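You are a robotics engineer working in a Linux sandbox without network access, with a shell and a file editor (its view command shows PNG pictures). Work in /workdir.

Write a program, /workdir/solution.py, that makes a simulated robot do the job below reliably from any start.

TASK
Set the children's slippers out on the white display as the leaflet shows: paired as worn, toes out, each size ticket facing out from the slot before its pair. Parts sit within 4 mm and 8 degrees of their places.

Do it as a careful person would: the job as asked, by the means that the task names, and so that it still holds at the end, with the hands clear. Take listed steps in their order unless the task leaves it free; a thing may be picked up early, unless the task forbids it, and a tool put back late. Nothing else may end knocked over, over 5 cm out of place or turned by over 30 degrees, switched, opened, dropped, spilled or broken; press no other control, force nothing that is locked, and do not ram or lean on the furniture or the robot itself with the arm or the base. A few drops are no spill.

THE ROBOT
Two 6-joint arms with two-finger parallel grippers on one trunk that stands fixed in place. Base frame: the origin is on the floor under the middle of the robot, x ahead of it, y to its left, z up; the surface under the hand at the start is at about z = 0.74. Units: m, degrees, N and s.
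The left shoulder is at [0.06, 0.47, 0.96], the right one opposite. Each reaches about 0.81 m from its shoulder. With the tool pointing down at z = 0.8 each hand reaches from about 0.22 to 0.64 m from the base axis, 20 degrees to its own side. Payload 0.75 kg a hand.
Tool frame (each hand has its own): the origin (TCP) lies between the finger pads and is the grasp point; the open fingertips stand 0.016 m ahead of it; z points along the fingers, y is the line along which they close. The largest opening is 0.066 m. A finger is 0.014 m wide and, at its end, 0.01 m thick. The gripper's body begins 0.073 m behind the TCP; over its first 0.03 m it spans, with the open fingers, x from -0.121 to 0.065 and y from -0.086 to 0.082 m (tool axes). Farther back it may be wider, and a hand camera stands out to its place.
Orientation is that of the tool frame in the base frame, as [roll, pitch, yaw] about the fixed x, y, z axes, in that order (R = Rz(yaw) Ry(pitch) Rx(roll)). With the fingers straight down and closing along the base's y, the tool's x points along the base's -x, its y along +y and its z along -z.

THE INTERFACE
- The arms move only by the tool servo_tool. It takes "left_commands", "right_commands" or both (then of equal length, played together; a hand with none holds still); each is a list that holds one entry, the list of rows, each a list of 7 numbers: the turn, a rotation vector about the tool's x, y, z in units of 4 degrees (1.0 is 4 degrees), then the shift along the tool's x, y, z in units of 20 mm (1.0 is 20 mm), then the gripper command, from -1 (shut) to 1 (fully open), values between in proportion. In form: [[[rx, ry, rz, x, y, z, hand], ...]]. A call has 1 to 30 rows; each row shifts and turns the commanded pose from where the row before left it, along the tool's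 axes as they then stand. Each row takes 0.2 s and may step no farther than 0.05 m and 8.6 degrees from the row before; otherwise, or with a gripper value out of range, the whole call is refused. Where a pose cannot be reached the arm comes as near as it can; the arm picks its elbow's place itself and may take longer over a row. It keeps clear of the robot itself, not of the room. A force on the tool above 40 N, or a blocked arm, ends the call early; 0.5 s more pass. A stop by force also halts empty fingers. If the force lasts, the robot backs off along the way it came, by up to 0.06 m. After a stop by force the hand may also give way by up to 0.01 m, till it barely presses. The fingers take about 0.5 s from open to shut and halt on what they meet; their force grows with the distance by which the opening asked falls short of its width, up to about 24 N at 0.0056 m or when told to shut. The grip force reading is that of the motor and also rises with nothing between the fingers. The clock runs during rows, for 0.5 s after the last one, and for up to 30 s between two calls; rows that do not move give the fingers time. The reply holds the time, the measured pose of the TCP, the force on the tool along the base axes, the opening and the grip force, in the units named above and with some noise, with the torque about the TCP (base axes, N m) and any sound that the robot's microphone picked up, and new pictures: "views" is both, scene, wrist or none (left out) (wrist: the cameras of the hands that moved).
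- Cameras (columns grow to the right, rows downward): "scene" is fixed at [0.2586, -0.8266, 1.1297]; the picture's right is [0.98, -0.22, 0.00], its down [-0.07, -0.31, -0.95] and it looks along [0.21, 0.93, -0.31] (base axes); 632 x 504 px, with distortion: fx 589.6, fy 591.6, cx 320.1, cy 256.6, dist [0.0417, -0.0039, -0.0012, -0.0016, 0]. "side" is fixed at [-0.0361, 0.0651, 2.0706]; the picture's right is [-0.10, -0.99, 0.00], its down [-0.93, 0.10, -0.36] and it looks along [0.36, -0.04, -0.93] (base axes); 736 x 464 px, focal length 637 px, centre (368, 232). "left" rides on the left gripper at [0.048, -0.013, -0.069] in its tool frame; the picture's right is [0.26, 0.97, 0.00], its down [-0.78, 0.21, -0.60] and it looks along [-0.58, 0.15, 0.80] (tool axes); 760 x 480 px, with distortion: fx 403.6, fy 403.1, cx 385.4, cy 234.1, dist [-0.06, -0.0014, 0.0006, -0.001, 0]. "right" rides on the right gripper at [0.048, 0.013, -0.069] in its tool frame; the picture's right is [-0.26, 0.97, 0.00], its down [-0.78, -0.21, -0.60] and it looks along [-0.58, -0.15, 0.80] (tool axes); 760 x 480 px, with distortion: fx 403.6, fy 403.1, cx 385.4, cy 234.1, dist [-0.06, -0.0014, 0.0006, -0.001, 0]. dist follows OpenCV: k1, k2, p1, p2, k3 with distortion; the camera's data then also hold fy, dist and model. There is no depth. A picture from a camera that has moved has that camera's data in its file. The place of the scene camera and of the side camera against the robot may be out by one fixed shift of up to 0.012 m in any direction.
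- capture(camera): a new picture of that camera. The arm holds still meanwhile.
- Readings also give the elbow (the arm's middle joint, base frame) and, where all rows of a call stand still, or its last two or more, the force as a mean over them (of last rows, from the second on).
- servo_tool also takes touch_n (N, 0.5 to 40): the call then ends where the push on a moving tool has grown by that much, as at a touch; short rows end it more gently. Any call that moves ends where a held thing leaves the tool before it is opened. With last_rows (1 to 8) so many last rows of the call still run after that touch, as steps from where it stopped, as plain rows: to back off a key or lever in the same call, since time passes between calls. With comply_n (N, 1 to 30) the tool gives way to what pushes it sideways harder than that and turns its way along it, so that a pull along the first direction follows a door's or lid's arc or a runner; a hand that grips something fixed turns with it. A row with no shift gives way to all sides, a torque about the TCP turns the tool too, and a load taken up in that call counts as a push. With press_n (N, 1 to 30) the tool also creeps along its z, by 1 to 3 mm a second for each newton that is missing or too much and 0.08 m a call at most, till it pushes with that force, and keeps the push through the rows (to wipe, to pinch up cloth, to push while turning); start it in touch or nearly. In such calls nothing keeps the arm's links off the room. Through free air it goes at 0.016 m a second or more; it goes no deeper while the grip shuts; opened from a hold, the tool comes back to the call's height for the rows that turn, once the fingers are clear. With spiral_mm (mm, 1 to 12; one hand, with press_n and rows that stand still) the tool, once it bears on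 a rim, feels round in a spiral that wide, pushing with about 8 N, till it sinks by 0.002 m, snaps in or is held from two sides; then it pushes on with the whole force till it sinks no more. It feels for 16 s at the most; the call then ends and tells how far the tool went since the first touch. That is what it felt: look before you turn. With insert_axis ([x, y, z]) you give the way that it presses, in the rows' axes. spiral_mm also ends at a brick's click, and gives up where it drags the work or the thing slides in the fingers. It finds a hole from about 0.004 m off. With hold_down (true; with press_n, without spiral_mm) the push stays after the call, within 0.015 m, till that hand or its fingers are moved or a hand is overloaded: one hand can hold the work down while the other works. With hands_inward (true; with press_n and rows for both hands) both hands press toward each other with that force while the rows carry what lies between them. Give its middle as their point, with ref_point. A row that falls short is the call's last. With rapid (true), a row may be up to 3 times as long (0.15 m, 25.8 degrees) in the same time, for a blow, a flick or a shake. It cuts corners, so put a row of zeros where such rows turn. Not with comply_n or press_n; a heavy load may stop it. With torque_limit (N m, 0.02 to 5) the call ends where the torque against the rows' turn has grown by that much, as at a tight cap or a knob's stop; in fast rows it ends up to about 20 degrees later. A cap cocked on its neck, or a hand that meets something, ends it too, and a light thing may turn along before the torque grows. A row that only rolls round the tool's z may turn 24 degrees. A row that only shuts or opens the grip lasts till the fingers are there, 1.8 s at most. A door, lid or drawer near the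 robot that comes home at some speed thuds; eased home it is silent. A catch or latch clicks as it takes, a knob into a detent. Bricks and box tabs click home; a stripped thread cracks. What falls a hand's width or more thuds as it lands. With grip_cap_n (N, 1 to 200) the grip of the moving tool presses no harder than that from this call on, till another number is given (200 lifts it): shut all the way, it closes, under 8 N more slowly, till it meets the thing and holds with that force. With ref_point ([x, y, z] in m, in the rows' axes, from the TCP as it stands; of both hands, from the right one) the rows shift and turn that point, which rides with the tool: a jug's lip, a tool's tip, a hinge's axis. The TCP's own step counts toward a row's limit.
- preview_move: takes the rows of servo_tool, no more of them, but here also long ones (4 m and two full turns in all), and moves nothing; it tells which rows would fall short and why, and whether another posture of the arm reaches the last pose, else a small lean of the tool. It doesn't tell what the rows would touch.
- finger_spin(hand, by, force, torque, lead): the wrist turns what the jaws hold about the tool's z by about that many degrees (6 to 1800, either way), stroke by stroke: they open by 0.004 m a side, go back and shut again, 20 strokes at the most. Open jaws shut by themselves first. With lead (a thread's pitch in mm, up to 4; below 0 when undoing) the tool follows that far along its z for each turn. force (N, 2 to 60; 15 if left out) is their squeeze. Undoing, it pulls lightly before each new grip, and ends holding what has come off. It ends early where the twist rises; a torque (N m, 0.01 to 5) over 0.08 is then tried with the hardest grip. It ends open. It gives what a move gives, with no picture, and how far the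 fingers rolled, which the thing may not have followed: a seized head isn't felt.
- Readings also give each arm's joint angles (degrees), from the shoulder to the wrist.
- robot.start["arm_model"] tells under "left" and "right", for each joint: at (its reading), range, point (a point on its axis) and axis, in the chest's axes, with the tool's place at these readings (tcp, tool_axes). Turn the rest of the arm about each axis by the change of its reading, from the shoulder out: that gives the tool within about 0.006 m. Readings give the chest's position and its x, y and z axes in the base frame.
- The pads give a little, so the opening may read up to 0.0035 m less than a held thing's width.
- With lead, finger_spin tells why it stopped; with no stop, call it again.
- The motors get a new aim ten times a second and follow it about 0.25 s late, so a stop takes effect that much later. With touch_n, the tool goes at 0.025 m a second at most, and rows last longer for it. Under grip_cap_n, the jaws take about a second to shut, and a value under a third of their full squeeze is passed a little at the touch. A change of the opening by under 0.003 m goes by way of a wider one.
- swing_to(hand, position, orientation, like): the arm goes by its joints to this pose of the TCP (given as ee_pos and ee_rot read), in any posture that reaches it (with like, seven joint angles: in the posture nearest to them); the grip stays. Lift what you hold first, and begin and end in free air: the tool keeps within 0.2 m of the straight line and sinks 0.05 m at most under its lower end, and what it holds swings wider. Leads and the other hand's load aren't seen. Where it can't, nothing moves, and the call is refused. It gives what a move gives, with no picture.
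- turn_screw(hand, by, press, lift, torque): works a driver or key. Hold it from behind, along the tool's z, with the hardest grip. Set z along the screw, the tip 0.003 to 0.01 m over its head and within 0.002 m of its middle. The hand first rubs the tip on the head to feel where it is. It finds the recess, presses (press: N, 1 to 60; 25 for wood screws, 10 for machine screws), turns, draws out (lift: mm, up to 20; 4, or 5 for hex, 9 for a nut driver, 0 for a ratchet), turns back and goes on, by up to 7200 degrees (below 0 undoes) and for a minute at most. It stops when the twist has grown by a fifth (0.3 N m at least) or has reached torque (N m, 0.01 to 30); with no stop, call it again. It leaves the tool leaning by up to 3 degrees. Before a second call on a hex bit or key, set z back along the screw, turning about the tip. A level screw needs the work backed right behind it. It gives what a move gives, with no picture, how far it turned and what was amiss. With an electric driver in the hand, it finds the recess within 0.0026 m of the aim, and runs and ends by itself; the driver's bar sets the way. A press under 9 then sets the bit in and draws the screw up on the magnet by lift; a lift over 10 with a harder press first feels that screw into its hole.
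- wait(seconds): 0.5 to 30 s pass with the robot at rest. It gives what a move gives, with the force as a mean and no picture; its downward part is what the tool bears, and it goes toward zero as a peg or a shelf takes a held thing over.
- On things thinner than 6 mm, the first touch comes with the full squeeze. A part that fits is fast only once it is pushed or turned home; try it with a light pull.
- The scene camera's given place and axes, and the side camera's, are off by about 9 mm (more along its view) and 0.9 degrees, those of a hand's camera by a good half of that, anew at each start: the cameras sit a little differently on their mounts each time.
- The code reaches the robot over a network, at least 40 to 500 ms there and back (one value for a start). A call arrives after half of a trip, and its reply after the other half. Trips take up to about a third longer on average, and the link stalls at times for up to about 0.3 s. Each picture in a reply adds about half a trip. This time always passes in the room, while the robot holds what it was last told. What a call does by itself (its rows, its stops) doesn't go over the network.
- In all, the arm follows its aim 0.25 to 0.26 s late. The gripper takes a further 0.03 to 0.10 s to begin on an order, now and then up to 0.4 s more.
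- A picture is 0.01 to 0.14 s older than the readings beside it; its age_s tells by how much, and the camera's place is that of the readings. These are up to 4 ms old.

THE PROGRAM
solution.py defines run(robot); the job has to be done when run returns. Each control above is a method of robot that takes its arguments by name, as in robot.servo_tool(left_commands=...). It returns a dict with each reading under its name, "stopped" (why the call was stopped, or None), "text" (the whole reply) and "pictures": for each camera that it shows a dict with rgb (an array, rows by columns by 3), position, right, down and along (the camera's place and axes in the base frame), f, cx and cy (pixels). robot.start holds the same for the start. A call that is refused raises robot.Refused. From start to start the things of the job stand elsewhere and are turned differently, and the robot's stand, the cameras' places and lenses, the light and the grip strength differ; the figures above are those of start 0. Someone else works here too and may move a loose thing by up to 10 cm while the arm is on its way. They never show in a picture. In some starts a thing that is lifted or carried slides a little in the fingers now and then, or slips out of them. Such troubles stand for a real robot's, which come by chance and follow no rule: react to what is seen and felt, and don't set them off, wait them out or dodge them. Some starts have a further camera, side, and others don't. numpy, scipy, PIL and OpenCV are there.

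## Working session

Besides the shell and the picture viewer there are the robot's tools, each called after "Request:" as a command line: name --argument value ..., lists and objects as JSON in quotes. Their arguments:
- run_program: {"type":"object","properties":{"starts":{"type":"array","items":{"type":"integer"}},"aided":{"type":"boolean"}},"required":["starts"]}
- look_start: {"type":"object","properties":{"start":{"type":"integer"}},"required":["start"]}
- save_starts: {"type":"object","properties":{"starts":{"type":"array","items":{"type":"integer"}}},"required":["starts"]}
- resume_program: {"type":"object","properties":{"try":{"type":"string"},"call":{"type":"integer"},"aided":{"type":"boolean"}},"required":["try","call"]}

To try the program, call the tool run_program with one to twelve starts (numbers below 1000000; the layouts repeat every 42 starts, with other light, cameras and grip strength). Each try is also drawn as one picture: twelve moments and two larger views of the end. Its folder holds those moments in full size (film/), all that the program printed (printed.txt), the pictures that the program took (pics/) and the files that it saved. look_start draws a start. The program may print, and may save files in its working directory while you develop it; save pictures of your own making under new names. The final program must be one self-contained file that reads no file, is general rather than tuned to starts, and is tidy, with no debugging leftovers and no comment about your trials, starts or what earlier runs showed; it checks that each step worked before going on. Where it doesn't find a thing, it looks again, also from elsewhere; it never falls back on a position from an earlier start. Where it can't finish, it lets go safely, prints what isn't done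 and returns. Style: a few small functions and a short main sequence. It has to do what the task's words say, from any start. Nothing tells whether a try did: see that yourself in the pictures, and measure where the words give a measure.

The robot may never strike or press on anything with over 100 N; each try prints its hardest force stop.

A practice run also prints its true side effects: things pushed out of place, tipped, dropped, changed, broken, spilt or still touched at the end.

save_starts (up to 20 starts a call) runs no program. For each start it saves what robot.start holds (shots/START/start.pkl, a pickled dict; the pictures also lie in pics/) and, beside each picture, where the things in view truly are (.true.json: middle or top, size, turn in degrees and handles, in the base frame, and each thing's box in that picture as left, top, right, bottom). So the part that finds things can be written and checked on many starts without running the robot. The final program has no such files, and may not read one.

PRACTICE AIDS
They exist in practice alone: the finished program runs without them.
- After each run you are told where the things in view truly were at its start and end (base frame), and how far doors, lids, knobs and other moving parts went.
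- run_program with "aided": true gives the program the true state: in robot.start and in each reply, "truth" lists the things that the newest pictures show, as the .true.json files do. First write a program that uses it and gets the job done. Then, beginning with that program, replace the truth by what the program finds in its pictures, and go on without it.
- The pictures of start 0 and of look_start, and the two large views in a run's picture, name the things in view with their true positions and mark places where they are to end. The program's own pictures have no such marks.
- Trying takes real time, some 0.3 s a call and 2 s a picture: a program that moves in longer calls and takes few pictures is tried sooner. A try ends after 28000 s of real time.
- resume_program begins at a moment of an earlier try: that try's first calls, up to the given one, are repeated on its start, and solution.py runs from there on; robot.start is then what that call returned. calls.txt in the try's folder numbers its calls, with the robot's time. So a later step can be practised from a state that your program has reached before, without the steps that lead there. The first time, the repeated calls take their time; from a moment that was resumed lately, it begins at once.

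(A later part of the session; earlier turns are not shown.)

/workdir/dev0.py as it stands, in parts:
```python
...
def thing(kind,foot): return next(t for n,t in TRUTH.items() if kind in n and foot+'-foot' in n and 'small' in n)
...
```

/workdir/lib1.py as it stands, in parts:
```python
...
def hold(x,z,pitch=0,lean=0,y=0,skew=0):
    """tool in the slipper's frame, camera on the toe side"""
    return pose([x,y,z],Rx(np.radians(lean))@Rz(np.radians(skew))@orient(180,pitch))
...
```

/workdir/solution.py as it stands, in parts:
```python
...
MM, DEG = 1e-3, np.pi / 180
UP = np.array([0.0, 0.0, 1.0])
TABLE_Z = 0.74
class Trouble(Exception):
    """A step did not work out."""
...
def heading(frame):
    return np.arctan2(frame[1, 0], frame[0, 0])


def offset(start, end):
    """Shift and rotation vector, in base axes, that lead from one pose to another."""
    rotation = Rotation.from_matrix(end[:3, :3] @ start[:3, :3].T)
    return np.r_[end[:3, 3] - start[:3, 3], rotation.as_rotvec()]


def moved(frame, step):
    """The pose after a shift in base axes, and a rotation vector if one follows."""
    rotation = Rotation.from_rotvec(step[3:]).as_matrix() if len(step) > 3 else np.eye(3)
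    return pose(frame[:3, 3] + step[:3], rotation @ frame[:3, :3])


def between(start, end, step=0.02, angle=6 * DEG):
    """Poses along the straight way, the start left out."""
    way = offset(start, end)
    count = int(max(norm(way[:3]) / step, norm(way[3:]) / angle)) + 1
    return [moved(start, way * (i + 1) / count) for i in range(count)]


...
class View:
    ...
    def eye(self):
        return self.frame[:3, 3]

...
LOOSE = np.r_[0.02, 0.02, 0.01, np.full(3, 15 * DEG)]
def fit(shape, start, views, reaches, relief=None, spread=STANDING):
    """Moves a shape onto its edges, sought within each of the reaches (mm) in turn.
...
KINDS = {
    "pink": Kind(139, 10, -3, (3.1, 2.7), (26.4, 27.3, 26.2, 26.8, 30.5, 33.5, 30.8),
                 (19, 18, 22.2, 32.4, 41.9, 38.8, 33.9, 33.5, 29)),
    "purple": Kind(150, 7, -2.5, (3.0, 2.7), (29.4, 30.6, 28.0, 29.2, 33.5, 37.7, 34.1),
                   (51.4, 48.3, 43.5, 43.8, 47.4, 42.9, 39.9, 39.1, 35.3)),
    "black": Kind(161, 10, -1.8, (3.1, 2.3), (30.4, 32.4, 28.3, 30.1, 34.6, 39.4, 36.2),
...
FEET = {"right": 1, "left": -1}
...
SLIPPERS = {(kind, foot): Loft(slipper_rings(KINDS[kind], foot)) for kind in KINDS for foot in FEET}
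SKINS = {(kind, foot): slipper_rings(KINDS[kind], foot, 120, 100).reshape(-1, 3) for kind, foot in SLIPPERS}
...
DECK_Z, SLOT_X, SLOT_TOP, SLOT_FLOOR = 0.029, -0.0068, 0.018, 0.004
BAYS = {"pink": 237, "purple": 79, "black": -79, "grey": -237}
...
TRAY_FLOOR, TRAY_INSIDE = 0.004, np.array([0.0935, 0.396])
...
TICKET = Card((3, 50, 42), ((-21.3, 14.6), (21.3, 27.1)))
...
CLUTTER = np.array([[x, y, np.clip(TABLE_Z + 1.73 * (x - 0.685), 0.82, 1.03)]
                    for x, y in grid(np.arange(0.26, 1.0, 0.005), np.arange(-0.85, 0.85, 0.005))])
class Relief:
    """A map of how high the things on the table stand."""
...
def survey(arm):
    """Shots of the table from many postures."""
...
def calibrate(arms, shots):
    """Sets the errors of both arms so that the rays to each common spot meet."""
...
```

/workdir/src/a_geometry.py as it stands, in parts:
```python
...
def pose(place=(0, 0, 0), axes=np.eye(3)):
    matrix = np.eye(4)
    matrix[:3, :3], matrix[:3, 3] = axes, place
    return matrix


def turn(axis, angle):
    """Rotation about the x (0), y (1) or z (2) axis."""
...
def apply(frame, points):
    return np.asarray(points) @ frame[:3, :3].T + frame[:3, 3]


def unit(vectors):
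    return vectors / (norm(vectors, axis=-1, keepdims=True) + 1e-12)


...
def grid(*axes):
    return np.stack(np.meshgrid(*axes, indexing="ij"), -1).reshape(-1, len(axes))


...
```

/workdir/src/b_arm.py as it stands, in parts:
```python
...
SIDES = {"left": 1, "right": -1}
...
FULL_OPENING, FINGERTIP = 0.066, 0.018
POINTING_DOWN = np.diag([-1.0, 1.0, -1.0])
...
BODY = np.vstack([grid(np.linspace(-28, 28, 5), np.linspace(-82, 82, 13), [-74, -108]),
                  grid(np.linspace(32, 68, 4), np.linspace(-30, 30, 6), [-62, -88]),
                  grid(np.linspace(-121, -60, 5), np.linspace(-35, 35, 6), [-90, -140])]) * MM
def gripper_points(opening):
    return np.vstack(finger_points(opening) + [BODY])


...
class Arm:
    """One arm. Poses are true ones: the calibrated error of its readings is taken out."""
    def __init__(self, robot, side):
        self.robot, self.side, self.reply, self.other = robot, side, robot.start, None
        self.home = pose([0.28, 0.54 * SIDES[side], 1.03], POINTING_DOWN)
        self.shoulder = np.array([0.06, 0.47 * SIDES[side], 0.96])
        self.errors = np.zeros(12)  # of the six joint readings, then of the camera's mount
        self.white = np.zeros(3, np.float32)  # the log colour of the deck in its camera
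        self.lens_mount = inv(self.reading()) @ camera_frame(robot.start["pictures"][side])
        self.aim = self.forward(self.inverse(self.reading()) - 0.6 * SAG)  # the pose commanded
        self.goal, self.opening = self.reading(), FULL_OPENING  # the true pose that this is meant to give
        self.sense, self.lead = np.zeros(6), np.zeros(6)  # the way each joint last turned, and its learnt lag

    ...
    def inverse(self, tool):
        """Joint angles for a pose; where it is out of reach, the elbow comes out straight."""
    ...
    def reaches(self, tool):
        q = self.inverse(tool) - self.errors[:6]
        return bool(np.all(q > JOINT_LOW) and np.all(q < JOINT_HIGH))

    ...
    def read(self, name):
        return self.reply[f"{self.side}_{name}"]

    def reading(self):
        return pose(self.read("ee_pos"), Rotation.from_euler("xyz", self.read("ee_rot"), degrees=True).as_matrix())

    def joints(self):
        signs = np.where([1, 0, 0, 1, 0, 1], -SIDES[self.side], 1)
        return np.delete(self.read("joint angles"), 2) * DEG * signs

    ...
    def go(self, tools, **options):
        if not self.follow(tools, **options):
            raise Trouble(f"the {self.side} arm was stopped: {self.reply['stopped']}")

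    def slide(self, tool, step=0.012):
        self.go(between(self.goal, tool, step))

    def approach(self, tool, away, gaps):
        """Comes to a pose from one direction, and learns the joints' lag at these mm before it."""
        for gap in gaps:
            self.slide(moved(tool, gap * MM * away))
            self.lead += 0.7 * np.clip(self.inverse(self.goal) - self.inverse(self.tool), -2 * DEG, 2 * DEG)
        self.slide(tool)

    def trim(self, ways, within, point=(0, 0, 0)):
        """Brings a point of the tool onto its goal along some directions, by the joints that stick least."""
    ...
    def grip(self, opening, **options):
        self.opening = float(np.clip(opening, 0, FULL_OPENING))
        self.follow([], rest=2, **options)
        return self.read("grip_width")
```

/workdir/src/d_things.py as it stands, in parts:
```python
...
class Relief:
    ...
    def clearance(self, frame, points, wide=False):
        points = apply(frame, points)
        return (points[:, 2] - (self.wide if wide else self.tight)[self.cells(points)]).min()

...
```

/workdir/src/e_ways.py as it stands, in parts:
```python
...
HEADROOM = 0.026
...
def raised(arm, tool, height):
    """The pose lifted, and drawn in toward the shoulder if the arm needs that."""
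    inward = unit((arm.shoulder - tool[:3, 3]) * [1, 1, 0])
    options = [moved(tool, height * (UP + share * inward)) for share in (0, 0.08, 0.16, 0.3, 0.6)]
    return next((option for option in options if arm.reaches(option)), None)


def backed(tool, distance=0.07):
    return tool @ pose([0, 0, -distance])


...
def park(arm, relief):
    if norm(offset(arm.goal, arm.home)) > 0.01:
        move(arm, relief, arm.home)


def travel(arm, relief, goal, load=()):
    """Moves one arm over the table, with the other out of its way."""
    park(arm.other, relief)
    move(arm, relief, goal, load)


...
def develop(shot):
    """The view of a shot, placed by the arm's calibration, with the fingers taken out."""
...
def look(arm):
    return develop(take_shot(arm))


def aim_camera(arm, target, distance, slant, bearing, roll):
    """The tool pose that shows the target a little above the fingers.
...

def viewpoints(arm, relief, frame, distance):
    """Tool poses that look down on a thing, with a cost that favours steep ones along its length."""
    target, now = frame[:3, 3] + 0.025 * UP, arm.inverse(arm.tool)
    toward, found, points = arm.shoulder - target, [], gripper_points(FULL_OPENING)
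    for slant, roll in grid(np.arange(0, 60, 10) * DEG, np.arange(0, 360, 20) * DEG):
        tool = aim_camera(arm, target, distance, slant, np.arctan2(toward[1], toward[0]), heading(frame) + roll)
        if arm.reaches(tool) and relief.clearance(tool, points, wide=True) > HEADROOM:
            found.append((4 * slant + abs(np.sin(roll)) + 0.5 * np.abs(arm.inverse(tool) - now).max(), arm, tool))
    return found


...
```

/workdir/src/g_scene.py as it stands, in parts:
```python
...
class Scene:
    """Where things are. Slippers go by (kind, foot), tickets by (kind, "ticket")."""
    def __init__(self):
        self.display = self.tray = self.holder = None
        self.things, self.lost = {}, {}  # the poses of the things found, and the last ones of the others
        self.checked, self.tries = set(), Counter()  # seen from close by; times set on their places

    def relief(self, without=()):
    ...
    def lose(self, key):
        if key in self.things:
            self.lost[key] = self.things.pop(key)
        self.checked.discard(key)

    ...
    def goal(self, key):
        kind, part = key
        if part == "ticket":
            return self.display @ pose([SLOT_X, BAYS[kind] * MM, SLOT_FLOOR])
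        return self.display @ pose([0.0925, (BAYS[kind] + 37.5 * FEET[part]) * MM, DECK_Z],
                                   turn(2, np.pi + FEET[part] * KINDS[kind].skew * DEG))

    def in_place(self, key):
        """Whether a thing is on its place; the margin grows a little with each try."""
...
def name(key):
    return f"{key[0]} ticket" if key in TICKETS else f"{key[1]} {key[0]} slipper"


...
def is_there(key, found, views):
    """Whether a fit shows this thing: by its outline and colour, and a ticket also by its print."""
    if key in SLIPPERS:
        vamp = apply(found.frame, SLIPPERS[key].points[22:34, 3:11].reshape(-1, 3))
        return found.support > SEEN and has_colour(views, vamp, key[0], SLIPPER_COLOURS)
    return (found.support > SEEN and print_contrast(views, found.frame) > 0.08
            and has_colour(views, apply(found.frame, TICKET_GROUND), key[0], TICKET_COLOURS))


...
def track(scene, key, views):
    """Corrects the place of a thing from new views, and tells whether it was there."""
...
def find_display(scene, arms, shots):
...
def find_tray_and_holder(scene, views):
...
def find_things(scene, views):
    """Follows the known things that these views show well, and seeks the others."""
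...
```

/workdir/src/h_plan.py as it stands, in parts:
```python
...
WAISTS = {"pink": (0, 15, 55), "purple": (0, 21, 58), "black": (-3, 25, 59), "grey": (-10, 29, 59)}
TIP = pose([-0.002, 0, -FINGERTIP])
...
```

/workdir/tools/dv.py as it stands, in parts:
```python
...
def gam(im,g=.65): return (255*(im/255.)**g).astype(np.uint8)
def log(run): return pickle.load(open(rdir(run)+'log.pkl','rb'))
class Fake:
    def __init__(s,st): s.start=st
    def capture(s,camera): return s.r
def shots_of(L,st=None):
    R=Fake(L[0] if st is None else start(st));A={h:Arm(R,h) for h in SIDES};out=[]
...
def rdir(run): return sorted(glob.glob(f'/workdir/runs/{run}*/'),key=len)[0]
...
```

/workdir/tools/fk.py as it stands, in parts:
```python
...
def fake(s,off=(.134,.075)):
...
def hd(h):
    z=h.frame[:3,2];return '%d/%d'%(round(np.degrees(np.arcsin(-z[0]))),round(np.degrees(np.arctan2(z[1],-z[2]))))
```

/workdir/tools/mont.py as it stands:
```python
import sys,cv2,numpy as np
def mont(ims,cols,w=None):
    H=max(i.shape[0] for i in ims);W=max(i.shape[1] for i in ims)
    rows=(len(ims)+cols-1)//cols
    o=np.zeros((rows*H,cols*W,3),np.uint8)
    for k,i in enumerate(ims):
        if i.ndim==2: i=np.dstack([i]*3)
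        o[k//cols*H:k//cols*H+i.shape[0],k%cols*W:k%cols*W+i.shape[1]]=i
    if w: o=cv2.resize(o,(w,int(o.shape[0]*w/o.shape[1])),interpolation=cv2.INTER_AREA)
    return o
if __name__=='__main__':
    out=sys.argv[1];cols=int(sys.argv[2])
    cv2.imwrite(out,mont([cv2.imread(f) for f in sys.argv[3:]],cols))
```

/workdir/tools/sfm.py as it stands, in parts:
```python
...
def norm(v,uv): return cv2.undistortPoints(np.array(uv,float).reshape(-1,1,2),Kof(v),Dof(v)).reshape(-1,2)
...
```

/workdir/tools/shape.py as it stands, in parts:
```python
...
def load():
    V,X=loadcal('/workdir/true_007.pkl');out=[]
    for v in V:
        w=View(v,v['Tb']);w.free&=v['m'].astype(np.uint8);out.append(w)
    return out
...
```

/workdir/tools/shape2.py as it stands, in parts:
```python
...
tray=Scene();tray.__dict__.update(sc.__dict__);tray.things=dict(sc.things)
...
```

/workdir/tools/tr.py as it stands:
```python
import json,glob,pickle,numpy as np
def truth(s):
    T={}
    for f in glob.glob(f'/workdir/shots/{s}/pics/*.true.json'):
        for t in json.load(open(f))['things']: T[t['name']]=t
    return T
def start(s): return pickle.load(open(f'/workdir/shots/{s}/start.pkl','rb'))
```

```bash
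cd /workdir && sed -i 's/print_contrast(views, found.frame) > 0.08/print_contrast(views, found.frame) > 0.06/' src/g_scene.py && cat > /tmp/a.py <<'E'
exec(open('/workdir/tools/dv.py').read())
from scipy.spatial import cKDTree
for kind in KINDS:
    x,z,w=np.array(WAISTS[kind])*MM;P=SKINS[kind,'right'];tree=cKDTree(P);print(kind,w)
    for pitch,dx,dz in((0,0,0),(24,0,0),(34,4,0),(42,4,0),(42,4,5),(50,0,0),(50,0,5),(56,0,5)):
        o=[]
        for lean in (0,12,24,36):
            slanted = turn(2, np.pi) @ turn(1, -pitch * DEG) @ POINTING_DOWN
            frame = pose([x + dx*MM, 0, 0.018], turn(0, lean * DEG)) @ pose([0, 0, z+dz*MM - 0.018], slanted) @ TIP
            Q=apply(inv(frame),P);back=FINGERTIP-Q[:,2];m=(back>0)&(np.abs(Q[:,0]-.002-.07*back)<.0045+.26*back)
            hi,lo=Q[m][Q[m,1].argmax()],Q[m][Q[m,1].argmin()]
            o.append('w%.0f c%+.1f (%3.0f,%3.0f|%3.0f,%3.0f) b%.0f'%((hi[1]-lo[1])*1e3,(hi[1]+lo[1])*500,hi[0]*1e3,hi[2]*1e3,lo[0]*1e3,lo[2]*1e3,tree.query(apply(frame,BODY))[0].min()*1e3))
        print('  ',pitch,dx,dz,'   '.join(o))
E
python3 /tmp/a.py
```

```text
pink 0.055
   0 0 0 w54 c+0.0 (  5, 18|  5, 18) b59   w55 c+0.6 (  6, 15|  6, 15) b58   w57 c+1.7 (  6, 17|  1, 14) b56   w57 c+1.5 (  8, 12| -1, 15) b55
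   24 0 0 w55 c+0.0 (  6, 16|  6, 16) b46   w55 c+0.7 (  8, 12|  8, 12) b45   w57 c+1.7 (  7, 14| -0, 15) b43   w58 c+1.7 ( 10,  7| -2, 16) b41
   34 4 0 w55 c-0.0 (  9, 11|  9, 11) b40   w56 c+1.0 (  6, 17|  9, 11) b39   w58 c+1.9 (  9, 11| -2, 17) b38   w58 c+1.9 ( 11,  3| -2, 18) b37
   42 4 0 w56 c-0.0 (  9,  9|  9,  9) b35   w56 c+1.0 (  6, 17|  9,  9) b34   w58 c+2.0 (  9,  9| -3, 18) b33   w58 c+2.0 ( 12, -1| -0, 17) b32
   42 4 5 w54 c-0.0 (  7, 15|  7, 15) b38   w55 c+0.7 (  7, 17|  7, 17) b38   w57 c+1.8 (  7, 17|  4, 17) b37   w57 c+2.0 (  9,  9|  5, 18) b36
   50 0 0 w56 c-0.0 ( 10,  5| 10,  5) b27   w56 c+1.0 (  7, 14| 10,  5) b26   w58 c+2.0 ( 10,  5| -1, 16) b25   w58 c+1.9 ( 15, -9| -1, 17) b24
   50 0 5 w54 c-0.0 (  9, 11|  9, 11) b30   w55 c+0.6 (  7, 16|  8, 14) b29   w57 c+1.6 (  7, 16|  5, 17) b28   w58 c+1.9 ( 11,  4|  3, 18) b28
   56 0 5 w55 c-0.0 (  9,  9|  9,  9) b25   w55 c+0.6 (  8, 14|  9,  9) b25   w57 c+1.7 (  8, 14|  5, 17) b25   w58 c+1.9 ( 13, -3|  3, 18) b24
purple 0.058
   0 0 0 w57 c+0.0 (  5, 18|  5, 18) b61   w58 c-0.0 (  5, 17| -3, 16) b60   w60 c+0.2 (  5, 17| -3, 15) b58   w63 c+0.8 (  7, 16| -3, 15) b57
   24 0 0 w57 c+0.0 (  6, 16|  6, 16) b46   w58 c+0.2 (  6, 15| -2, 16) b45   w60 c+0.5 (  6, 15| -2, 17) b44   w63 c+1.1 (  7, 14| -1, 18) b42
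   34 4 0 w58 c+0.0 (  6, 16|  6, 16) b40   w59 c+0.4 (  7, 14|  8, 14) b39   w60 c+1.2 (  7, 13|  5, 18) b38   w62 c+2.1 (  8, 11| -2, 18) b37
   42 4 0 w58 c+0.0 (  7, 14|  7, 14) b34   w59 c+0.7 (  7, 16|  7, 16) b33   w60 c+1.3 (  9, 10|  7, 16) b32   w62 c+2.3 ( 10,  8|  6, 18) b31
   42 4 5 w56 c-0.0 (  6, 16|  6, 16) b38   w57 c+0.3 (  7, 16|  6, 16) b37   w58 c+0.8 (  7, 14|  5, 17) b36   w61 c+2.3 (  7, 16|  6, 18) b35
   50 0 0 w58 c-0.0 ( 10,  6| 10,  6) b25   w59 c+0.5 (  9,  8|  9, 10) b25   w61 c+1.5 (  6, 18| -0, 18) b24   w63 c+2.0 ( 12,  2| -1, 17) b23
   50 0 5 w56 c+0.0 (  7, 16|  7, 16) b28   w57 c+0.1 (  8, 14|  7, 16) b28   w58 c+0.5 (  8, 12|  6, 17) b27   w61 c+1.8 (  6, 18|  6, 18) b26
   56 0 5 w56 c-0.0 (  9, 10|  9, 10) b24   w57 c+0.2 (  8, 12|  7, 15) b23   w58 c+0.7 ( 10,  8|  6, 17) b23   w61 c+1.9 (  8, 14|  6, 17) b22
black 0.059000000000000004
   0 0 0 w58 c+0.0 (  4, 17|  4, 17) b60   w59 c-0.4 (  6, 17| -0, 17) b60   w61 c-0.9 (  6, 16| -2, 16) b59   w65 c-0.1 (  6, 18| -2, 17) b58
   24 0 0 w58 c+0.0 (  6, 16|  6, 16) b44   w59 c+0.1 (  6, 18|  2, 18) b43   w62 c-0.0 (  6, 18| -0, 18) b42   w65 c+0.3 (  6, 18| -1, 17) b41
   34 4 0 w59 c+0.0 (  6, 16|  6, 16) b36   w60 c+0.3 (  7, 17|  7, 15) b36   w61 c+0.6 (  6, 17| -1, 18) b35   w64 c+1.2 (  7, 15| -1, 17) b34
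   42 4 0 w59 c+0.0 (  7, 14|  7, 14) b29   w60 c+0.2 (  6, 17|  7, 17) b29   w62 c+0.7 (  8, 15|  5, 18) b28   w64 c+1.3 (  8, 12| -2, 17) b28
   42 4 5 w56 c-0.0 (  6, 16|  6, 16) b33   w57 c-0.0 (  6, 17|  8, 15) b33   w58 c-0.1 (  7, 14|  4, 17) b32   w59 c+0.2 (  8, 12|  4, 17) b31
   50 0 0 w59 c-0.0 (  7, 17|  7, 17) b20   w60 c+0.2 (  7, 14|  7, 14) b20   w62 c+0.2 (  7, 14| -2, 18) b19   w65 c+0.7 (  9, 10| -2, 17) b18
   50 0 5 w57 c-0.0 (  7, 17|  7, 17) b23   w57 c-0.3 (  7, 14|  4, 17) b23   w58 c-0.6 (  8, 12|  4, 17) b22   w60 c-0.6 (  8, 10|  2, 18) b22
   56 0 5 w57 c-0.0 (  6, 16|  6, 16) b18   w57 c-0.2 (  8, 12|  7, 14) b18   w59 c-0.4 ( 10,  8|  4, 17) b17   w61 c-0.2 ( 11,  4|  5, 18) b17
grey 0.059000000000000004
   0 0 0 w62 c-0.0 (  4, 17|  4, 17) b55   w63 c-2.0 (  2, 17|  6, 17) b54   w66 c-3.3 (  6, 17| -2, 14) b53   w70 c-3.9 (  6, 18| -2, 18) b53
   24 0 0 w63 c-0.0 (  6, 16|  6, 16) b41   w64 c-1.6 (  6, 17|  6, 15) b40   w66 c-3.3 (  6, 16| -1, 16) b39   w70 c-3.3 (  6, 17| -1, 17) b37
   34 4 0 w63 c-0.0 (  8, 14|  8, 14) b32   w64 c-1.4 (  5, 18|  2, 17) b31   w67 c-2.8 (  6, 15| -1, 17) b30   w71 c-2.7 (  7, 16| -0, 18) b29
   42 4 0 w64 c+0.0 (  7, 16|  7, 16) b23   w64 c-1.4 (  5, 17|  2, 17) b22   w67 c-2.6 (  8, 14| -1, 17) b21   w71 c-2.5 (  6, 18|  2, 17) b20
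   42 4 5 w62 c+0.0 (  7, 16|  7, 16) b26   w62 c-1.9 (  6, 15|  2, 17) b26   w64 c-3.4 (  6, 15|  5, 17) b25   w65 c-4.5 (  8, 11|  6, 18) b24
   50 0 0 w63 c+0.0 ( 11,  3| 11,  3) b12   w64 c-1.4 (  7, 14|  4, 14) b11   w67 c-2.9 (  8, 11| -2, 18) b10   w71 c-2.8 (  7, 16|  1, 17) b10
   50 0 5 w62 c-0.0 (  7, 16|  7, 16) b14   w63 c-2.0 (  6, 16|  4, 17) b14   w65 c-3.7 (  8, 12|  5, 18) b14   w66 c-4.9 ( 10,  7|  5, 18) b13
   56 0 5 w62 c-0.0 (  6, 16|  6, 16) b8   w63 c-1.9 (  9,  9|  6, 18) b8   w65 c-3.7 (  8, 11|  5, 18) b7   w66 c-4.7 ( 11,  3|  5, 17) b7
```

```bash
cd /workdir && cat > src/h_plan.py <<'E'


# ---------------------------------------------------------------- planning

Hold = namedtuple("Hold", "frame width cost")  # frame: of the tool, in that of the thing
Leg = namedtuple("Leg", "arm hold place")
GRAZING = 40  # the cost of a grip whose fingers brush another thing
# Where the fingertips take a slipper (x, z), and its width there; mm.
WAISTS = {"pink": (0, 15, 55), "purple": (0, 21, 58), "black": (-3, 25, 59), "grey": (-10, 29, 59)}
TIP = pose([-0.002, 0, -FINGERTIP])


def slipper_holds(kind):
    """Grips across the waist: from the toe's side or the heel's, pitched that way and leaning aside."""
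    x, z, width = np.array(WAISTS[kind]) * MM
    holds = []
    for end, pitch, lean in grid((1, -1), (0, 12, 24, 34, 42, 50), np.arange(-36, 37, 6)):
        if end == 1 or (pitch <= 24 and abs(lean) <= 18):
            slanted = turn(2, np.pi * (end == 1)) @ turn(1, -pitch * DEG) @ POINTING_DOWN
            frame = (pose([x + 0.004 * (pitch > 30), 0, 0.018], turn(0, lean * DEG))
                     @ pose([0, 0, z - 0.018 + 0.004 * (abs(lean) / 36) ** 2], slanted) @ TIP)
            holds.append(Hold(frame, width, (pitch / 35) ** 2 + (lean / 16) ** 2 + 0.2 * (end < 0)))
    return holds


def ticket_holds():
    """Grips on the two side edges, from the front."""
    return [Hold(pose([0, 0, 0.029], turn(1, -pitch * DEG) @ POINTING_DOWN) @ pose([-0.005, 0, -0.014]), 0.0495, ((pitch - 25) / 20) ** 2)
            for pitch in np.arange(5, 60, 5)]


def grip_cost(arm, fixtures, relief, tool, points):
    """What speaks against a tool pose: a stretched arm, and things in the gripper's way."""
    if not arm.reaches(tool) or not arm.reaches(backed(tool)):
        return np.inf
    cost = (max(arm.inverse(tool)[1] - 58 * DEG, 0) / (6 * DEG)) ** 2
    for obstacles, price in ((relief, 0), (fixtures, GRAZING)):
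        if all(obstacles.clearance(backed(tool, gap), points) > 0.001 for gap in (0, 0.015, 0.035)):
            return cost + price - 500 * min(relief.clearance(tool, points), 0)
    return np.inf


def is_free(relief, key, place):
    """Whether a thing can stand there, with a little room round it."""
    body = SKINS[key][::7]
    return relief.clearance(place, (body + 0.002 * unit(body)) * [1, 1, 0]) > -0.003


def slipper_stops(scene):
    in_tray = [scene.tray @ pose([0, y, TRAY_FLOOR], turn(2, yaw)) for y, yaw in grid(np.arange(-0.345, 0.35, 0.015), (0, np.pi))]
    return in_tray + [scene.display @ pose([0.08, y * MM, DECK_Z], turn(2, np.pi)) for y in BAYS.values()]


def ticket_stops(scene):
    """Poses that lean on the inside of the tray's far wall."""
    foot = TRAY_INSIDE[0] - 0.0015 / np.cos(LEANING) - 0.0217 * np.tan(LEANING)
    return [scene.tray @ pose([foot, y, TRAY_FLOOR + 0.0015 * np.sin(LEANING)], turn(1, LEANING)) for y in np.arange(-0.24, 0.25, 0.02)]


def plan(scene, arms, key):
    """The cost of the best way of a thing to its place, and its legs; between them it is gripped anew."""
    fixtures, relief = scene.relief(scene.things), scene.relief([key])
    holds = slipper_holds(key[0]) if key in SLIPPERS else ticket_holds()
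    grips, points = list(itertools.product(arms, holds)), gripper_points(min(holds[0].width + 0.011, FULL_OPENING))

    def costs(place):
        return [hold.cost + 3 + grip_cost(arm, fixtures, relief, place @ hold.frame, points) for arm, hold in grips]

    places = [scene.things[key], scene.goal(key)]
    if key in SLIPPERS and not is_free(relief, key, places[1]):
        return np.inf, []
    table = np.array([costs(place) for place in places])
    if table.max(0).min() > 6 and np.isfinite(table.min(1)).all():
        places += [stop for stop in slipper_stops(scene) if is_free(relief, key, stop)] if key in SLIPPERS else ticket_stops(scene)
        table = np.vstack([table] + [costs(place) for place in places[2:]])
    legs = np.maximum(table[:, None], table[None]) + 0.1 * np.minimum(table[:, None], table[None])
    totals, before = dijkstra(np.where(np.isfinite(legs.min(2)), legs.min(2), 0), indices=0, return_predecessors=True)
    route, node = [], 1
    while np.isfinite(totals[1]) and node:
        route.insert(0, Leg(*grips[legs[before[node], node].argmin()], places[node]))
        node = before[node]
    return totals[1], route
E
sed -i 's/^TIP = pose.*/&\nLEANING = 14 * DEG/' src/h_plan.py
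cat > /tmp/k.py <<'E'
exec(open('/workdir/tools/fk.py').read())
for s in eval(sys.argv[1]):
    S,A=fake(s)
    t=time.time();o=[]
    for pair in (('pink','purple'),('black','grey'),None):
        todo=sorted([(k,f) for k in pair for f in FEET],key=lambda k:abs(S.goal(k)[1,3])) if pair else [(k,'ticket') for k in ('purple','grey','pink','black')]
        while todo:
            best=None
            for k in todo:
                P=plan(S,A,k)
                if best is None or P[0]<best[1][0]: best=k,P
                if P[0]<GRAZING: break
            k,P=best
            todo.remove(k)
            o.append(k[0][:2]+k[1][0].upper()+':'+'>'.join(l.arm.side[0]+hd(l.hold)+('D' if l.place[2,3]>.76 and l is not P[1][-1] else '') for l in P[1])+('' if P[1] else 'FAIL')+('(%.0f)'%P[0] if P[0]>12 else ''));S.things[k]=S.goal(k)
    print(s,S.tray[:2,3],' '.join(o),round(time.time()-t),flush=True)
E
export OMP_NUM_THREADS=1 OPENBLAS_NUM_THREADS=1
(python3 /tmp/k.py "[21,36,20,1,16,0,34,15]" > /tmp/r1.txt 2>&1 & python3 /tmp/k.py "[7,27,31,40,25,6,23,18]" > /tmp/r2.txt 2>&1; wait); cat /tmp/r1.txt /tmp/r2.txt
```

```text
21 [0.44 0.06] puL:l24/6 puR:r0/0>r34/-18>l24/0(13) piL:l12/-12 piR:l12/0 blL:l34/36 grR:l0/0>r42/-18 blR:l42/12 grL:r34/-6 puT:r-45/0>l-55/0(14) grT:r-25/0 piT:r-50/0>l-50/0>l-25/0(17) blT:r-50/0>l-50/0(13) 15
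36 [0.43 0.01] puL:l34/6 puR:r24/-6>l24/0 piL:r0/0>l12/6 piR:l12/0 blL:l0/0>r50/-18 blR:r0/0>l50/12 grR:l0/0>r34/-12 grL:r34/0 puT:r-45/0>l-55/0(13) grT:r-25/0 piT:r-45/0>l-55/0>l-25/0(16) blT:r-50/0 28
20 [0.38 0.04] puL:l12/6 puR:r24/-6>l12/0 piL:l0/0 piR:l0/0 blL:l42/18 blR:l24/12 grR:l0/0>r34/-6 grL:r24/0 puT:r-30/0>l-45/0 grT:r-25/0 piT:r-35/0>l-35/0>l-25/0 blT:r-40/0>l-35/0 21
1 [ 0.38 -0.04] puL:l24/12 puR:r0/0>l12/6 piL:r0/0>l12/0 piR:l0/0 blR:r42/-12 blL:l0/0>r34/0 grR:l0/0>r12/-6 grL:r12/0 puT:r-35/0>l-35/0 grT:r-25/0 piT:r-35/0>l-35/0 blT:r-40/0 33
16 [0.38 0.03] puL:l24/0 puR:r12/-6>l12/0 piL:l0/-6 piR:l0/0 blL:l42/24 blR:l24/18 grR:l0/0>r24/-6 grL:r12/-6 puT:r-40/0>l-35/0 grT:r-30/0 piT:r-40/0>l-35/0 blT:r-50/0 22
0 [0.39 0.  ] puL:l24/6 puR:r12/0>l12/0 piL:r0/0>l12/0 piR:l0/0 blR:r0/0>l42/12 blL:l0/0>r34/-12 grR:l0/0>r24/-6 grL:r12/0 puT:r-40/0>l-40/0 grT:r-25/0 piT:r-35/0>l-40/0 blT:r-35/0 37
34 [ 0.38 -0.  ] puL:l24/0 puR:r12/0>l12/0 piL:l0/-6 piR:l0/0 blR:l24/18 blL:l0/0>r34/-6 grR:l0/0>r24/0 grL:r12/0 puT:r-35/0>l-35/0 grT:r-30/0 piT:r-40/0>l-35/0 blT:r-50/0 36
15 [ 0.37 -0.1 ] puL:l34/12 puR:r0/0>l24/0 piL:r0/0>l12/0 piR:l0/0 blR:r34/-6 blL:l12/0>r12/-6 grR:r12/12 grL:r0/0 puT:r-35/0>l-35/0 grT:r-25/0 piT:r-35/0>l-35/0 blT:r-40/0 17
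7 [0.43 0.06] puL:l24/6 puR:r24/-12>l12/6 piL:l12/-12 piR:l12/0 blL:l42/24 grR:l0/0>r42/-18 blR:l34/12 grL:r34/-6 puT:r-50/0>l-50/0 grT:r-25/0 piT:r-50/0>l-50/0>l-25/0(15) blT:r-50/0>l-50/0 18
27 [0.42 0.01] puL:l34/6 puR:r12/-6>l24/0 piL:r0/0>l12/6 piR:l12/0 blL:l0/0>r42/-18 blR:r0/0>l50/12 grR:l0/0>r34/-6 grL:r24/0 puT:r-45/0>l-45/0 grT:r-25/0 piT:r-45/0>l-40/0 blT:r-45/0 27
31 [ 0.39 -0.05] puL:l34/12 puR:r0/0>l24/0 piL:r0/0>l12/0 piR:l12/0 blR:r42/-12 blL:l0/0>r34/0 grR:l0/0>r24/0 grL:r12/0 puT:r-45/0>l-35/0 grT:r-25/0 piT:r-45/0>l-35/0 blT:r-25/0 31
40 [0.39 0.09] puL:l12/0 puR:r12/-24>l0/0 piL:l0/0 piR:l0/0 grR:l0/0>r42/-12 blL:l34/12 grL:r24/-6 blR:l24/6 puT:r-45/0>l-35/0 grT:r-25/0 piT:r-50/0>l-25/0 blT:r-45/0>l-35/0 12
25 [0.38 0.05] puL:l12/0 puR:r12/-12>l12/0 piL:l0/0 piR:l0/0 blL:l34/18 grR:l0/0>r34/-6 blR:l24/12 grL:r24/0 puT:r-35/0>l-40/0 grT:r-25/0 piT:r-40/0>l-25/0 blT:r-35/0>l-40/0 13
6 [ 0.39 -0.07] puL:l34/12 puR:r0/0>l24/0 piL:r0/0>l12/0 piR:l12/0 blR:r34/-12 blL:l12/0>r24/-6 grR:l0/0>r12/0 grL:r12/0 puT:r-30/0>l-45/0 grT:r-25/0 piT:r-35/0>l-35/0 blT:r-25/0 28
23 [ 0.38 -0.08] puL:l34/12 puR:r0/0>l24/0 piL:r0/0>l12/0 piR:l0/0 blR:r34/-12 blL:l12/0>r24/0 grR:l0/0>r12/0 grL:r12/0 puT:r-35/0>l-35/0 grT:r-25/0 piT:r-35/0>l-35/0 blT:r-40/0 29
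18 [0.38 0.  ] puL:l24/6 puR:r12/0>l12/0 piL:l12/-12 piR:l0/0 blR:l24/18 blL:l0/0>r34/-12 grR:l0/0>r24/-6 grL:r12/0 puT:r-35/0>l-40/0 grT:r-25/0 piT:r-40/0>l-40/0 blT:r-35/0 36
```

```bash
cd /workdir && rm src/i_slippers.py && python3 - <<'E'
p='/workdir/src/e_ways.py';s=open(p).read()
a=s.index("def viewpoints(")
s=s[:a]+'''def viewpoints(arm, relief, frame, side, distance):
    """Tool poses that show a thing, with a cost that favours those from this side of it and along its length."""
    target, side, now = frame[:3, 3] + 0.025 * UP, frame[:3, :3] @ unit(np.array(side)), arm.inverse(arm.tool)
    bearings = [np.arctan2(way[1], way[0]) for way in (arm.shoulder - target, side)[:1 + (side[2] < 0.97)]]
    found, points = [], gripper_points(FULL_OPENING)
    for slant, bearing, roll in grid(np.arange(0, 70, 10) * DEG, bearings, np.arange(0, 360, 20) * DEG):
        tool = aim_camera(arm, target, distance, slant, bearing, heading(frame) + roll)
        if arm.reaches(tool) and relief.clearance(tool, points, wide=True) > HEADROOM:
            askew = norm(side - turn(2, bearing) @ turn(1, slant) @ UP)
            found.append((4 * askew + abs(np.sin(roll)) + 0.5 * np.abs(arm.inverse(tool) - now).max(), arm, tool))
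    return found


def look_at(arms, relief, frame, side=UP, distance=0.21, unlike=()):
    """The best view of a place that these arms can take, and that differs from some earlier ones."""
    choices = [(cost, arm, tool) for one in arms for cost, arm, tool in viewpoints(one, relief, frame, side, distance)
               if all(norm(offset(tool, view.tool)[3:]) > 30 * DEG for view in unlike)]
    if not choices:
        raise Trouble("no arm has a view of that place")
    _, arm, tool = min(choices, key=lambda choice: choice[0])
    arm.opening = FULL_OPENING
    travel(arm, relief, tool)
    arm.go([], rest=2)
    return look(arm)
'''
open(p,'w').write(s)
p='/workdir/src/b_arm.py';s=open(p).read()
s=s.replace("""        self.home = pose([0.28, 0.54 * SIDES[side], 1.03], POINTING_DOWN)
""","""        self.home = pose([0.28, 0.54 * SIDES[side], 1.03], POINTING_DOWN)
        self.load = self.held = None  # the thing in the fingers, and its pose in the tool frame
""")
open(p,'w').write(s)
E
cat > src/i_moves.py <<'E'


# ---------------------------------------------------------------- moving things

def inspect(scene, arms, key):
    """Looks at a thing from close by and corrects its place."""
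    frame, relief = scene.things[key], scene.relief()
    views = [look_at(arms, relief, frame, *([(-1, 0, 1), 0.17] if key in TICKETS else []))]
    if key in SLIPPERS and scene.in_place(key):
        views.append(look_at(arms, relief, frame, unlike=views))
    if not track(scene, key, views):
        scene.lose(key)
        raise Trouble(f"the {name(key)} is not where it was")
    scene.checked.add(key)


def take(scene, key, leg):
    """Closes the fingers on a thing."""
    arm, hold = leg.arm, leg.hold
    tool = scene.things[key] @ hold.frame
    arm.opening = min(hold.width + 0.011, FULL_OPENING)
    travel(arm, scene.relief(), backed(tool))
    scene.checked.discard(key)
    if fit(SHAPES[key], scene.things[key], [look(arm)], (5, 3, 2), scene.relief([key])).support < 0.45:
        raise Trouble(f"the {name(key)} has moved")
    arm.approach(tool, -tool[:3, 2], (45, 22))
    arm.trim(tool[:3, :2].T, 0.001)
    width = arm.grip(0, grip_cap_n=20)
    arm.load, arm.held = key, inv(hold.frame @ pose(apply(inv(tool), arm.tool[:3, 3]) * [1, 0, 1]))
    if abs(width - hold.width) > 0.008:
        raise Trouble(f"the {name(key)} is not well in the fingers")


def bring_over(scene, arm, place, height):
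    """Carries the load to above a place, and gives the direction from which it is to come down."""
    tool = place @ inv(arm.held)
    over = raised(arm, tool, height)
    if over is None:
        raise Trouble(f"the {arm.side} arm does not reach over that place")
    travel(arm, scene.relief([arm.load]), over, [apply(arm.held, SKINS[arm.load][::7])])
    return unit(over[:3, 3] - tool[:3, 3])


def release(scene, arm, place):
    arm.grip(arm.read("grip_width") + 0.009)
    scene.things[arm.load], arm.load = place, None
    arm.slide(backed(arm.goal))


def put_slipper(scene, arm, place):
    away = bring_over(scene, arm, place, 0.045)
    arm.approach(moved(place @ inv(arm.held), 0.001 * UP), away, (28, 12))
    arm.trim(np.eye(3)[:2], 0.001)
    release(scene, arm, place)


def gauge_ticket(arm):
    """Sees how the ticket sits in the fingers."""
    view = look(arm)
    found = fit(TICKET, view.tool @ arm.held, [view], (5, 3, 1.5, 1), None, LOOSE)
    if not is_there(arm.load, found, [view]):
        raise Trouble(f"the {name(arm.load)} does not show in the fingers")
    arm.held = inv(view.tool) @ found.frame


def lean_ticket(scene, arm, place):
    bring_over(scene, arm, moved(place, np.array([-0.01, 0, 0])), 0.045)
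    gauge_ticket(arm)
    arm.approach(moved(place @ inv(arm.held), np.array([-0.0005, 0, 0.0005])), unit(np.array([-0.3, 0, 1])), (28, 12))
    release(scene, arm, place)


def slot_ticket(scene, arm, place):
    bring_over(scene, arm, place, 0.05)
    gauge_ticket(arm)
    raise SystemExit


def carry(scene, key, leg):
    take(scene, key, leg)
    final = norm(offset(leg.place, scene.goal(key))) < 1e-6
    scene.tries[key] += final
    (put_slipper if key in SLIPPERS else slot_ticket if final else lean_ticket)(scene, leg.arm, leg.place)


def let_go(scene, arm):
    """Sets down what the fingers still hold, and takes the hand clear."""
    if arm.load is not None:
        key, arm.load = arm.load, None
        if arm.grip(0) > 0.02:
            drop = scene.relief([key]).clearance(arm.tool, np.vstack([apply(arm.held, SKINS[key]), gripper_points(arm.read("grip_width"))]))
            arm.follow(between(arm.goal, moved(arm.goal, -max(drop, 0) * UP), 0.008))
            arm.grip(arm.read("grip_width") + 0.009)
        scene.things[key] = arm.tool @ arm.held
        scene.lose(key)
    if scene.relief().clearance(arm.tool, gripper_points(arm.opening), wide=True) < 0.07:
        clear = backed(arm.goal) if arm.reaches(backed(arm.goal)) else raised(arm, arm.goal, 0.07)
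        arm.follow(between(arm.goal, arm.goal if clear is None else clear, 0.012))
E
cat > src/k_main.py <<'E'


# ---------------------------------------------------------------- the job

STEPS = [[(kind, foot) for kind in pair for foot in FEET] for pair in (("pink", "purple"), ("black", "grey"))] + [TICKETS]
WORK_AREA = np.array([[0.32, -0.46, TABLE_Z], [0.66, 0.46, TABLE_Z]])


def get_bearings(scene, arms):
    """Calibrates the arms on a survey of the table, and finds what is on it."""
    for arm in arms:
        park(arm, Relief([CLUTTER]))
    shots = [shot for arm in arms for shot in survey(arm)]
    if calibrate(arms, shots) > 0.003:
        raise Trouble("the pictures do not agree")
    find_display(scene, arms, shots)
    views = [develop(shot) for shot in shots]
    find_tray_and_holder(scene, views)
    find_things(scene, views)


def look_for(scene, arms, key):
    """Looks for a missing thing: round its last place, then farther out, then all over the table."""
    last, views = scene.lost.get(key, scene.holder if key in TICKETS else scene.tray)[:3, 3], []
    rings = [last + grid((-gap, gap), (-gap, gap), [0])[[0, 2, 3, 1]] for gap in (0.04, 0.11)]
    for spots in rings + [grid((0.38, 0.58), np.linspace(-0.4, 0.4, 6), [TABLE_Z])]:
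        views += [look_at(arms, scene.relief(), pose(np.clip(spot, *WORK_AREA), turn(2, 0.8 * i)), UP, 0.28) for i, spot in enumerate(spots)]
        find_things(scene, views)
        if key in scene.things:
            return
    raise Trouble(f"the {name(key)} was not found")


def choose(scene, arms, keys):
    """The thing to move next, with its legs: slippers from the display's middle outward, tickets from the front."""
    plans = []
    for key in sorted(keys, key=lambda key: abs(scene.goal(key)[1, 3]) if key in SLIPPERS else scene.things[key][0, 3]):
        plans.append((*plan(scene, arms, key), key))
        if plans[-1][0] < GRAZING:
            break
    _, legs, key = min(plans, key=lambda entry: entry[0])
    if not legs:
        raise Trouble(f"there is no way to bring the {name(key)} to its place")
    return key, legs


def advance(scene, arms, keys):
    """Does the next thing that is needed to have these things in place: seeks, checks or moves one."""
    missing = [key for key in SHAPES if key not in scene.things and scene.searches[key] < 2]
    unchecked = [key for key in keys if scene.in_place(key) and key not in scene.checked]
    astray = [key for key in keys if key in scene.things and not scene.in_place(key)]
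    if missing:
        scene.searches[missing[0]] += 1
        look_for(scene, arms, missing[0])
        scene.searches[missing[0]] = 0
    elif unchecked:
        inspect(scene, arms, unchecked[0])
    elif astray:
        key, legs = choose(scene, arms, astray)
        before = scene.things[key]
        inspect(scene, [legs[0].arm], key)
        if not scene.in_place(key) and norm(offset(before, scene.things[key])[:3]) < 0.005:
            carry(scene, key, legs[0])
    return bool(missing or unchecked or astray)


def set_out(scene, arms, keys):
    """Works until these things have been seen in their places, or too much has gone wrong."""
    setbacks = 0
    for _ in range(70):
        try:
            if setbacks > 10 or not advance(scene, arms, keys):
                return
        except Trouble as trouble:
            print(f"Setback: {trouble}.")
            setbacks += 1
            for arm in arms:
                let_go(scene, arm)


def run(robot):
    arms, scene = [Arm(robot, side) for side in SIDES], Scene()
    arms[0].other, arms[1].other = arms[1], arms[0]
    try:
        get_bearings(scene, arms)
        for count in range(len(STEPS)):
            set_out(scene, arms, sum(STEPS[:count + 1], []))
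        scene.checked.clear()
        set_out(scene, arms, list(SHAPES))
        for arm in arms:
            park(arm, scene.relief())
    except Trouble as trouble:
        print(f"Giving up: {trouble}.")
    undone = [name(key) for key in SHAPES if not scene.in_place(key)]
    print("Not in place: " + ", ".join(undone) if undone else "All slippers and tickets are in place.")
E
python3 - <<'E'
p='/workdir/src/g_scene.py';s=open(p).read()
s=s.replace("""        self.checked, self.tries = set(), Counter()  # seen from close by; times set on their places
""","""        self.checked = set()  # the things seen from close by since they were last moved
        self.tries, self.searches = Counter(), Counter()  # times set on its place; times sought in vain
""")
open(p,'w').write(s)
E
cat > dev2.py <<'E'


# ======== dev wrapper
import pickle, time, os, glob, traceback, inspect as _insp
LOG=[];MOVES=[];STATES=[];CTX={}
def fmt(e): return np.round(np.r_[e[:3]*1e3,np.degrees(e[3:])],1).tolist()
def sk(k): return k[0][:2]+k[1][0].upper()
def note(*a):
    r=CTX['robot'];open('notes.txt','a').write('%d %.0f '%(r.n,r.last['time_s'])+' '.join(map(str,a))+'\n')
class Spy:
    def __init__(s,robot,n=0): s.robot=robot;s.start=s.last=robot.start;s.Refused=robot.Refused;s.n=n;LOG.append(dict(s.start,tag='start'));s.k=0
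    def servo_tool(s,**k): s.n+=1;s.last=s.robot.servo_tool(**k);return s.last
    def swing_to(s,**k): s.n+=1;s.last=s.robot.swing_to(**k);return s.last
    def wait(s,**k): s.n+=1;s.last=s.robot.wait(**k);return s.last
    def capture(s,**k):
        s.n+=1;r=s.robot.capture(**k);st=[f.function for f in _insp.stack(0)[1:8]]
        tag=next((f for f in st if f not in('take_shot','look','look_at','<listcomp>')),'')
        LOG.append(dict(s.last,pictures=r['pictures'],truth=r.get('truth'),tag=tag,n=s.n,key=CTX.get('key')));return r
def save(): pickle.dump(LOG,open('log.pkl','wb'));pickle.dump(MOVES,open('moves.pkl','wb'));pickle.dump(STATES,open('states.pkl','wb'))
_follow=Arm.follow
def follow(self,tools,rest=0,**o):
    a=self.aim;r=_follow(self,tools,rest,**o)
    MOVES.append(dict(side=self.side,n=self.robot.n,aim=self.aim,before=a,way=list(tools),reading=self.reading(),q=self.joints(),tool=self.tool,lead=self.lead.copy(),force=self.read('ft_force'),width=self.read('grip_width'),stopped=self.reply['stopped'],t=self.reply['time_s'],text=self.reply['text']))
    return r
Arm.follow=follow
def snap(scene,arms):
    STATES.append(pickle.loads(pickle.dumps(dict(n=arms[0].robot.n,scene=scene.__dict__,arms=[{k:({x:y for x,y in v.items() if x!='pictures'} if k=='reply' else v) for k,v in a.__dict__.items() if k not in('robot','other')} for a in arms]))))
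_advance,_carry,_inspect,_look_for,_let_go=advance,carry,inspect,look_for,let_go
def advance(scene,arms,keys):
    snap(scene,arms);CTX['scene']=scene
    if len(STATES)==1: pickle.dump(([a.errors for a in arms],[a.white for a in arms],scene.__dict__),open('state.pkl','wb'));note(len(scene.things),'things')
    return _advance(scene,arms,keys)
def carry(scene,key,leg):
    z=leg.hold.frame[:3,2];CTX['key']=key
    note('carry',sk(key),leg.arm.side,'%d/%d'%(round(np.degrees(np.arcsin(-z[0]))),round(np.degrees(np.arctan2(z[1],-z[2])))),scene.things[key][:3,3].round(3),'->',leg.place[:3,3].round(3));_carry(scene,key,leg)
def inspect(scene,arms,key):
    b=scene.things[key];CTX['key']=key;_inspect(scene,arms,key)
    note('  seen',sk(key),'change',fmt(offset(b,scene.things[key])),*(['ERR',fmt(offset(scene.goal(key),scene.things[key])),scene.in_place(key)] if norm(offset(scene.goal(key),scene.things[key])[:3])<.02 else []))
def look_for(scene,arms,key):
    CTX['key']=key;note('look_for',sk(key));_look_for(scene,arms,key);f=scene.things[key];note('  found',f[:3,3].round(3),'tilt %.0f'%np.degrees(np.arccos(min(1,f[2,2]))))
_Trouble=Trouble.__init__
def _ti(s,m): note('TROUBLE',m);_Trouble(s,m)
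Trouble.__init__=_ti
def restore(robot,run,n):
    best=None
    for d in glob.glob(f'/workdir/runs/{run}_*/'):
        if not os.path.exists(d+'states.pkl'): continue
        for st in pickle.load(open(d+'states.pkl','rb')):
            gap=sum(np.abs(np.subtract(a['reply'][a['side']+'_joint angles'],robot.start[a['side']+'_joint angles'])).max() for a in st['arms'])+.01*abs(max(a['reply']['time_s'] for a in st['arms'])-robot.start['time_s'])
            if best is None or gap<best[0]: best=gap,st,d
    gap,st,d=best;spy=CTX['robot']=Spy(robot,st['n']);scene=Scene();scene.__dict__.update(st['scene']);arms=[]
    for a in st['arms']:
        arm=Arm.__new__(Arm);arm.__dict__.update(a);arm.robot=spy;arms.append(arm)
    arms[0].other,arms[1].other=arms[1],arms[0];note('restored',d,st['n'],'gap %.2f'%gap);open('from.txt','w').write(d)
    return spy,scene,arms
_run=run
def run(robot):
    CTX['robot']=Spy(robot)
    try: _run(CTX['robot'])
    except SystemExit: pass
    except Exception: traceback.print_exc()
    finally: save()
E
cat > mk.sh <<'E'
#!/bin/bash
cd /workdir; cat src/[a-y]_*.py dev2.py "$@" > solution.py; python3 -c "import ast;ast.parse(open('solution.py').read())"; python3 -m pyflakes solution.py 2>/dev/null | head
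E
chmod +x mk.sh; ./mk.sh
df -h /workdir | tail -1; du -sh runs; free -g
```

```text
/dev/vda        252G  3.6G   78G   5% /
1.3G	runs
               total        used        free      shared  buff/cache   available
Mem:               3           0           3           0           0           3
Swap:              0           0           0
```

```bash
cd /workdir && python3 - <<'E'
p='dev2.py';s=open(p).read()
s=s.replace("LOG=[];MOVES","""class _Log:
    def append(s,r):
        with open('logs.pkl','ab') as f: pickle.dump(r,f)
LOG=_Log();MOVES""")
s=s.replace("def save(): pickle.dump(LOG,open('log.pkl','wb'));","def save(): ")
open(p,'w').write(s)
p='tools/dv.py';s=open(p).read()
s=s.replace("def log(run): return pickle.load(open(rdir(run)+'log.pkl','rb'))","""def log(run):
    if os.path.exists(rdir(run)+'log.pkl'): return pickle.load(open(rdir(run)+'log.pkl','rb'))
    L=[];f=open(rdir(run)+'logs.pkl','rb')
    while f.peek(1): L.append(pickle.load(f))
    return L""")
open(p,'w').write(s)
E
./mk.sh
```

```text
(no output)
```

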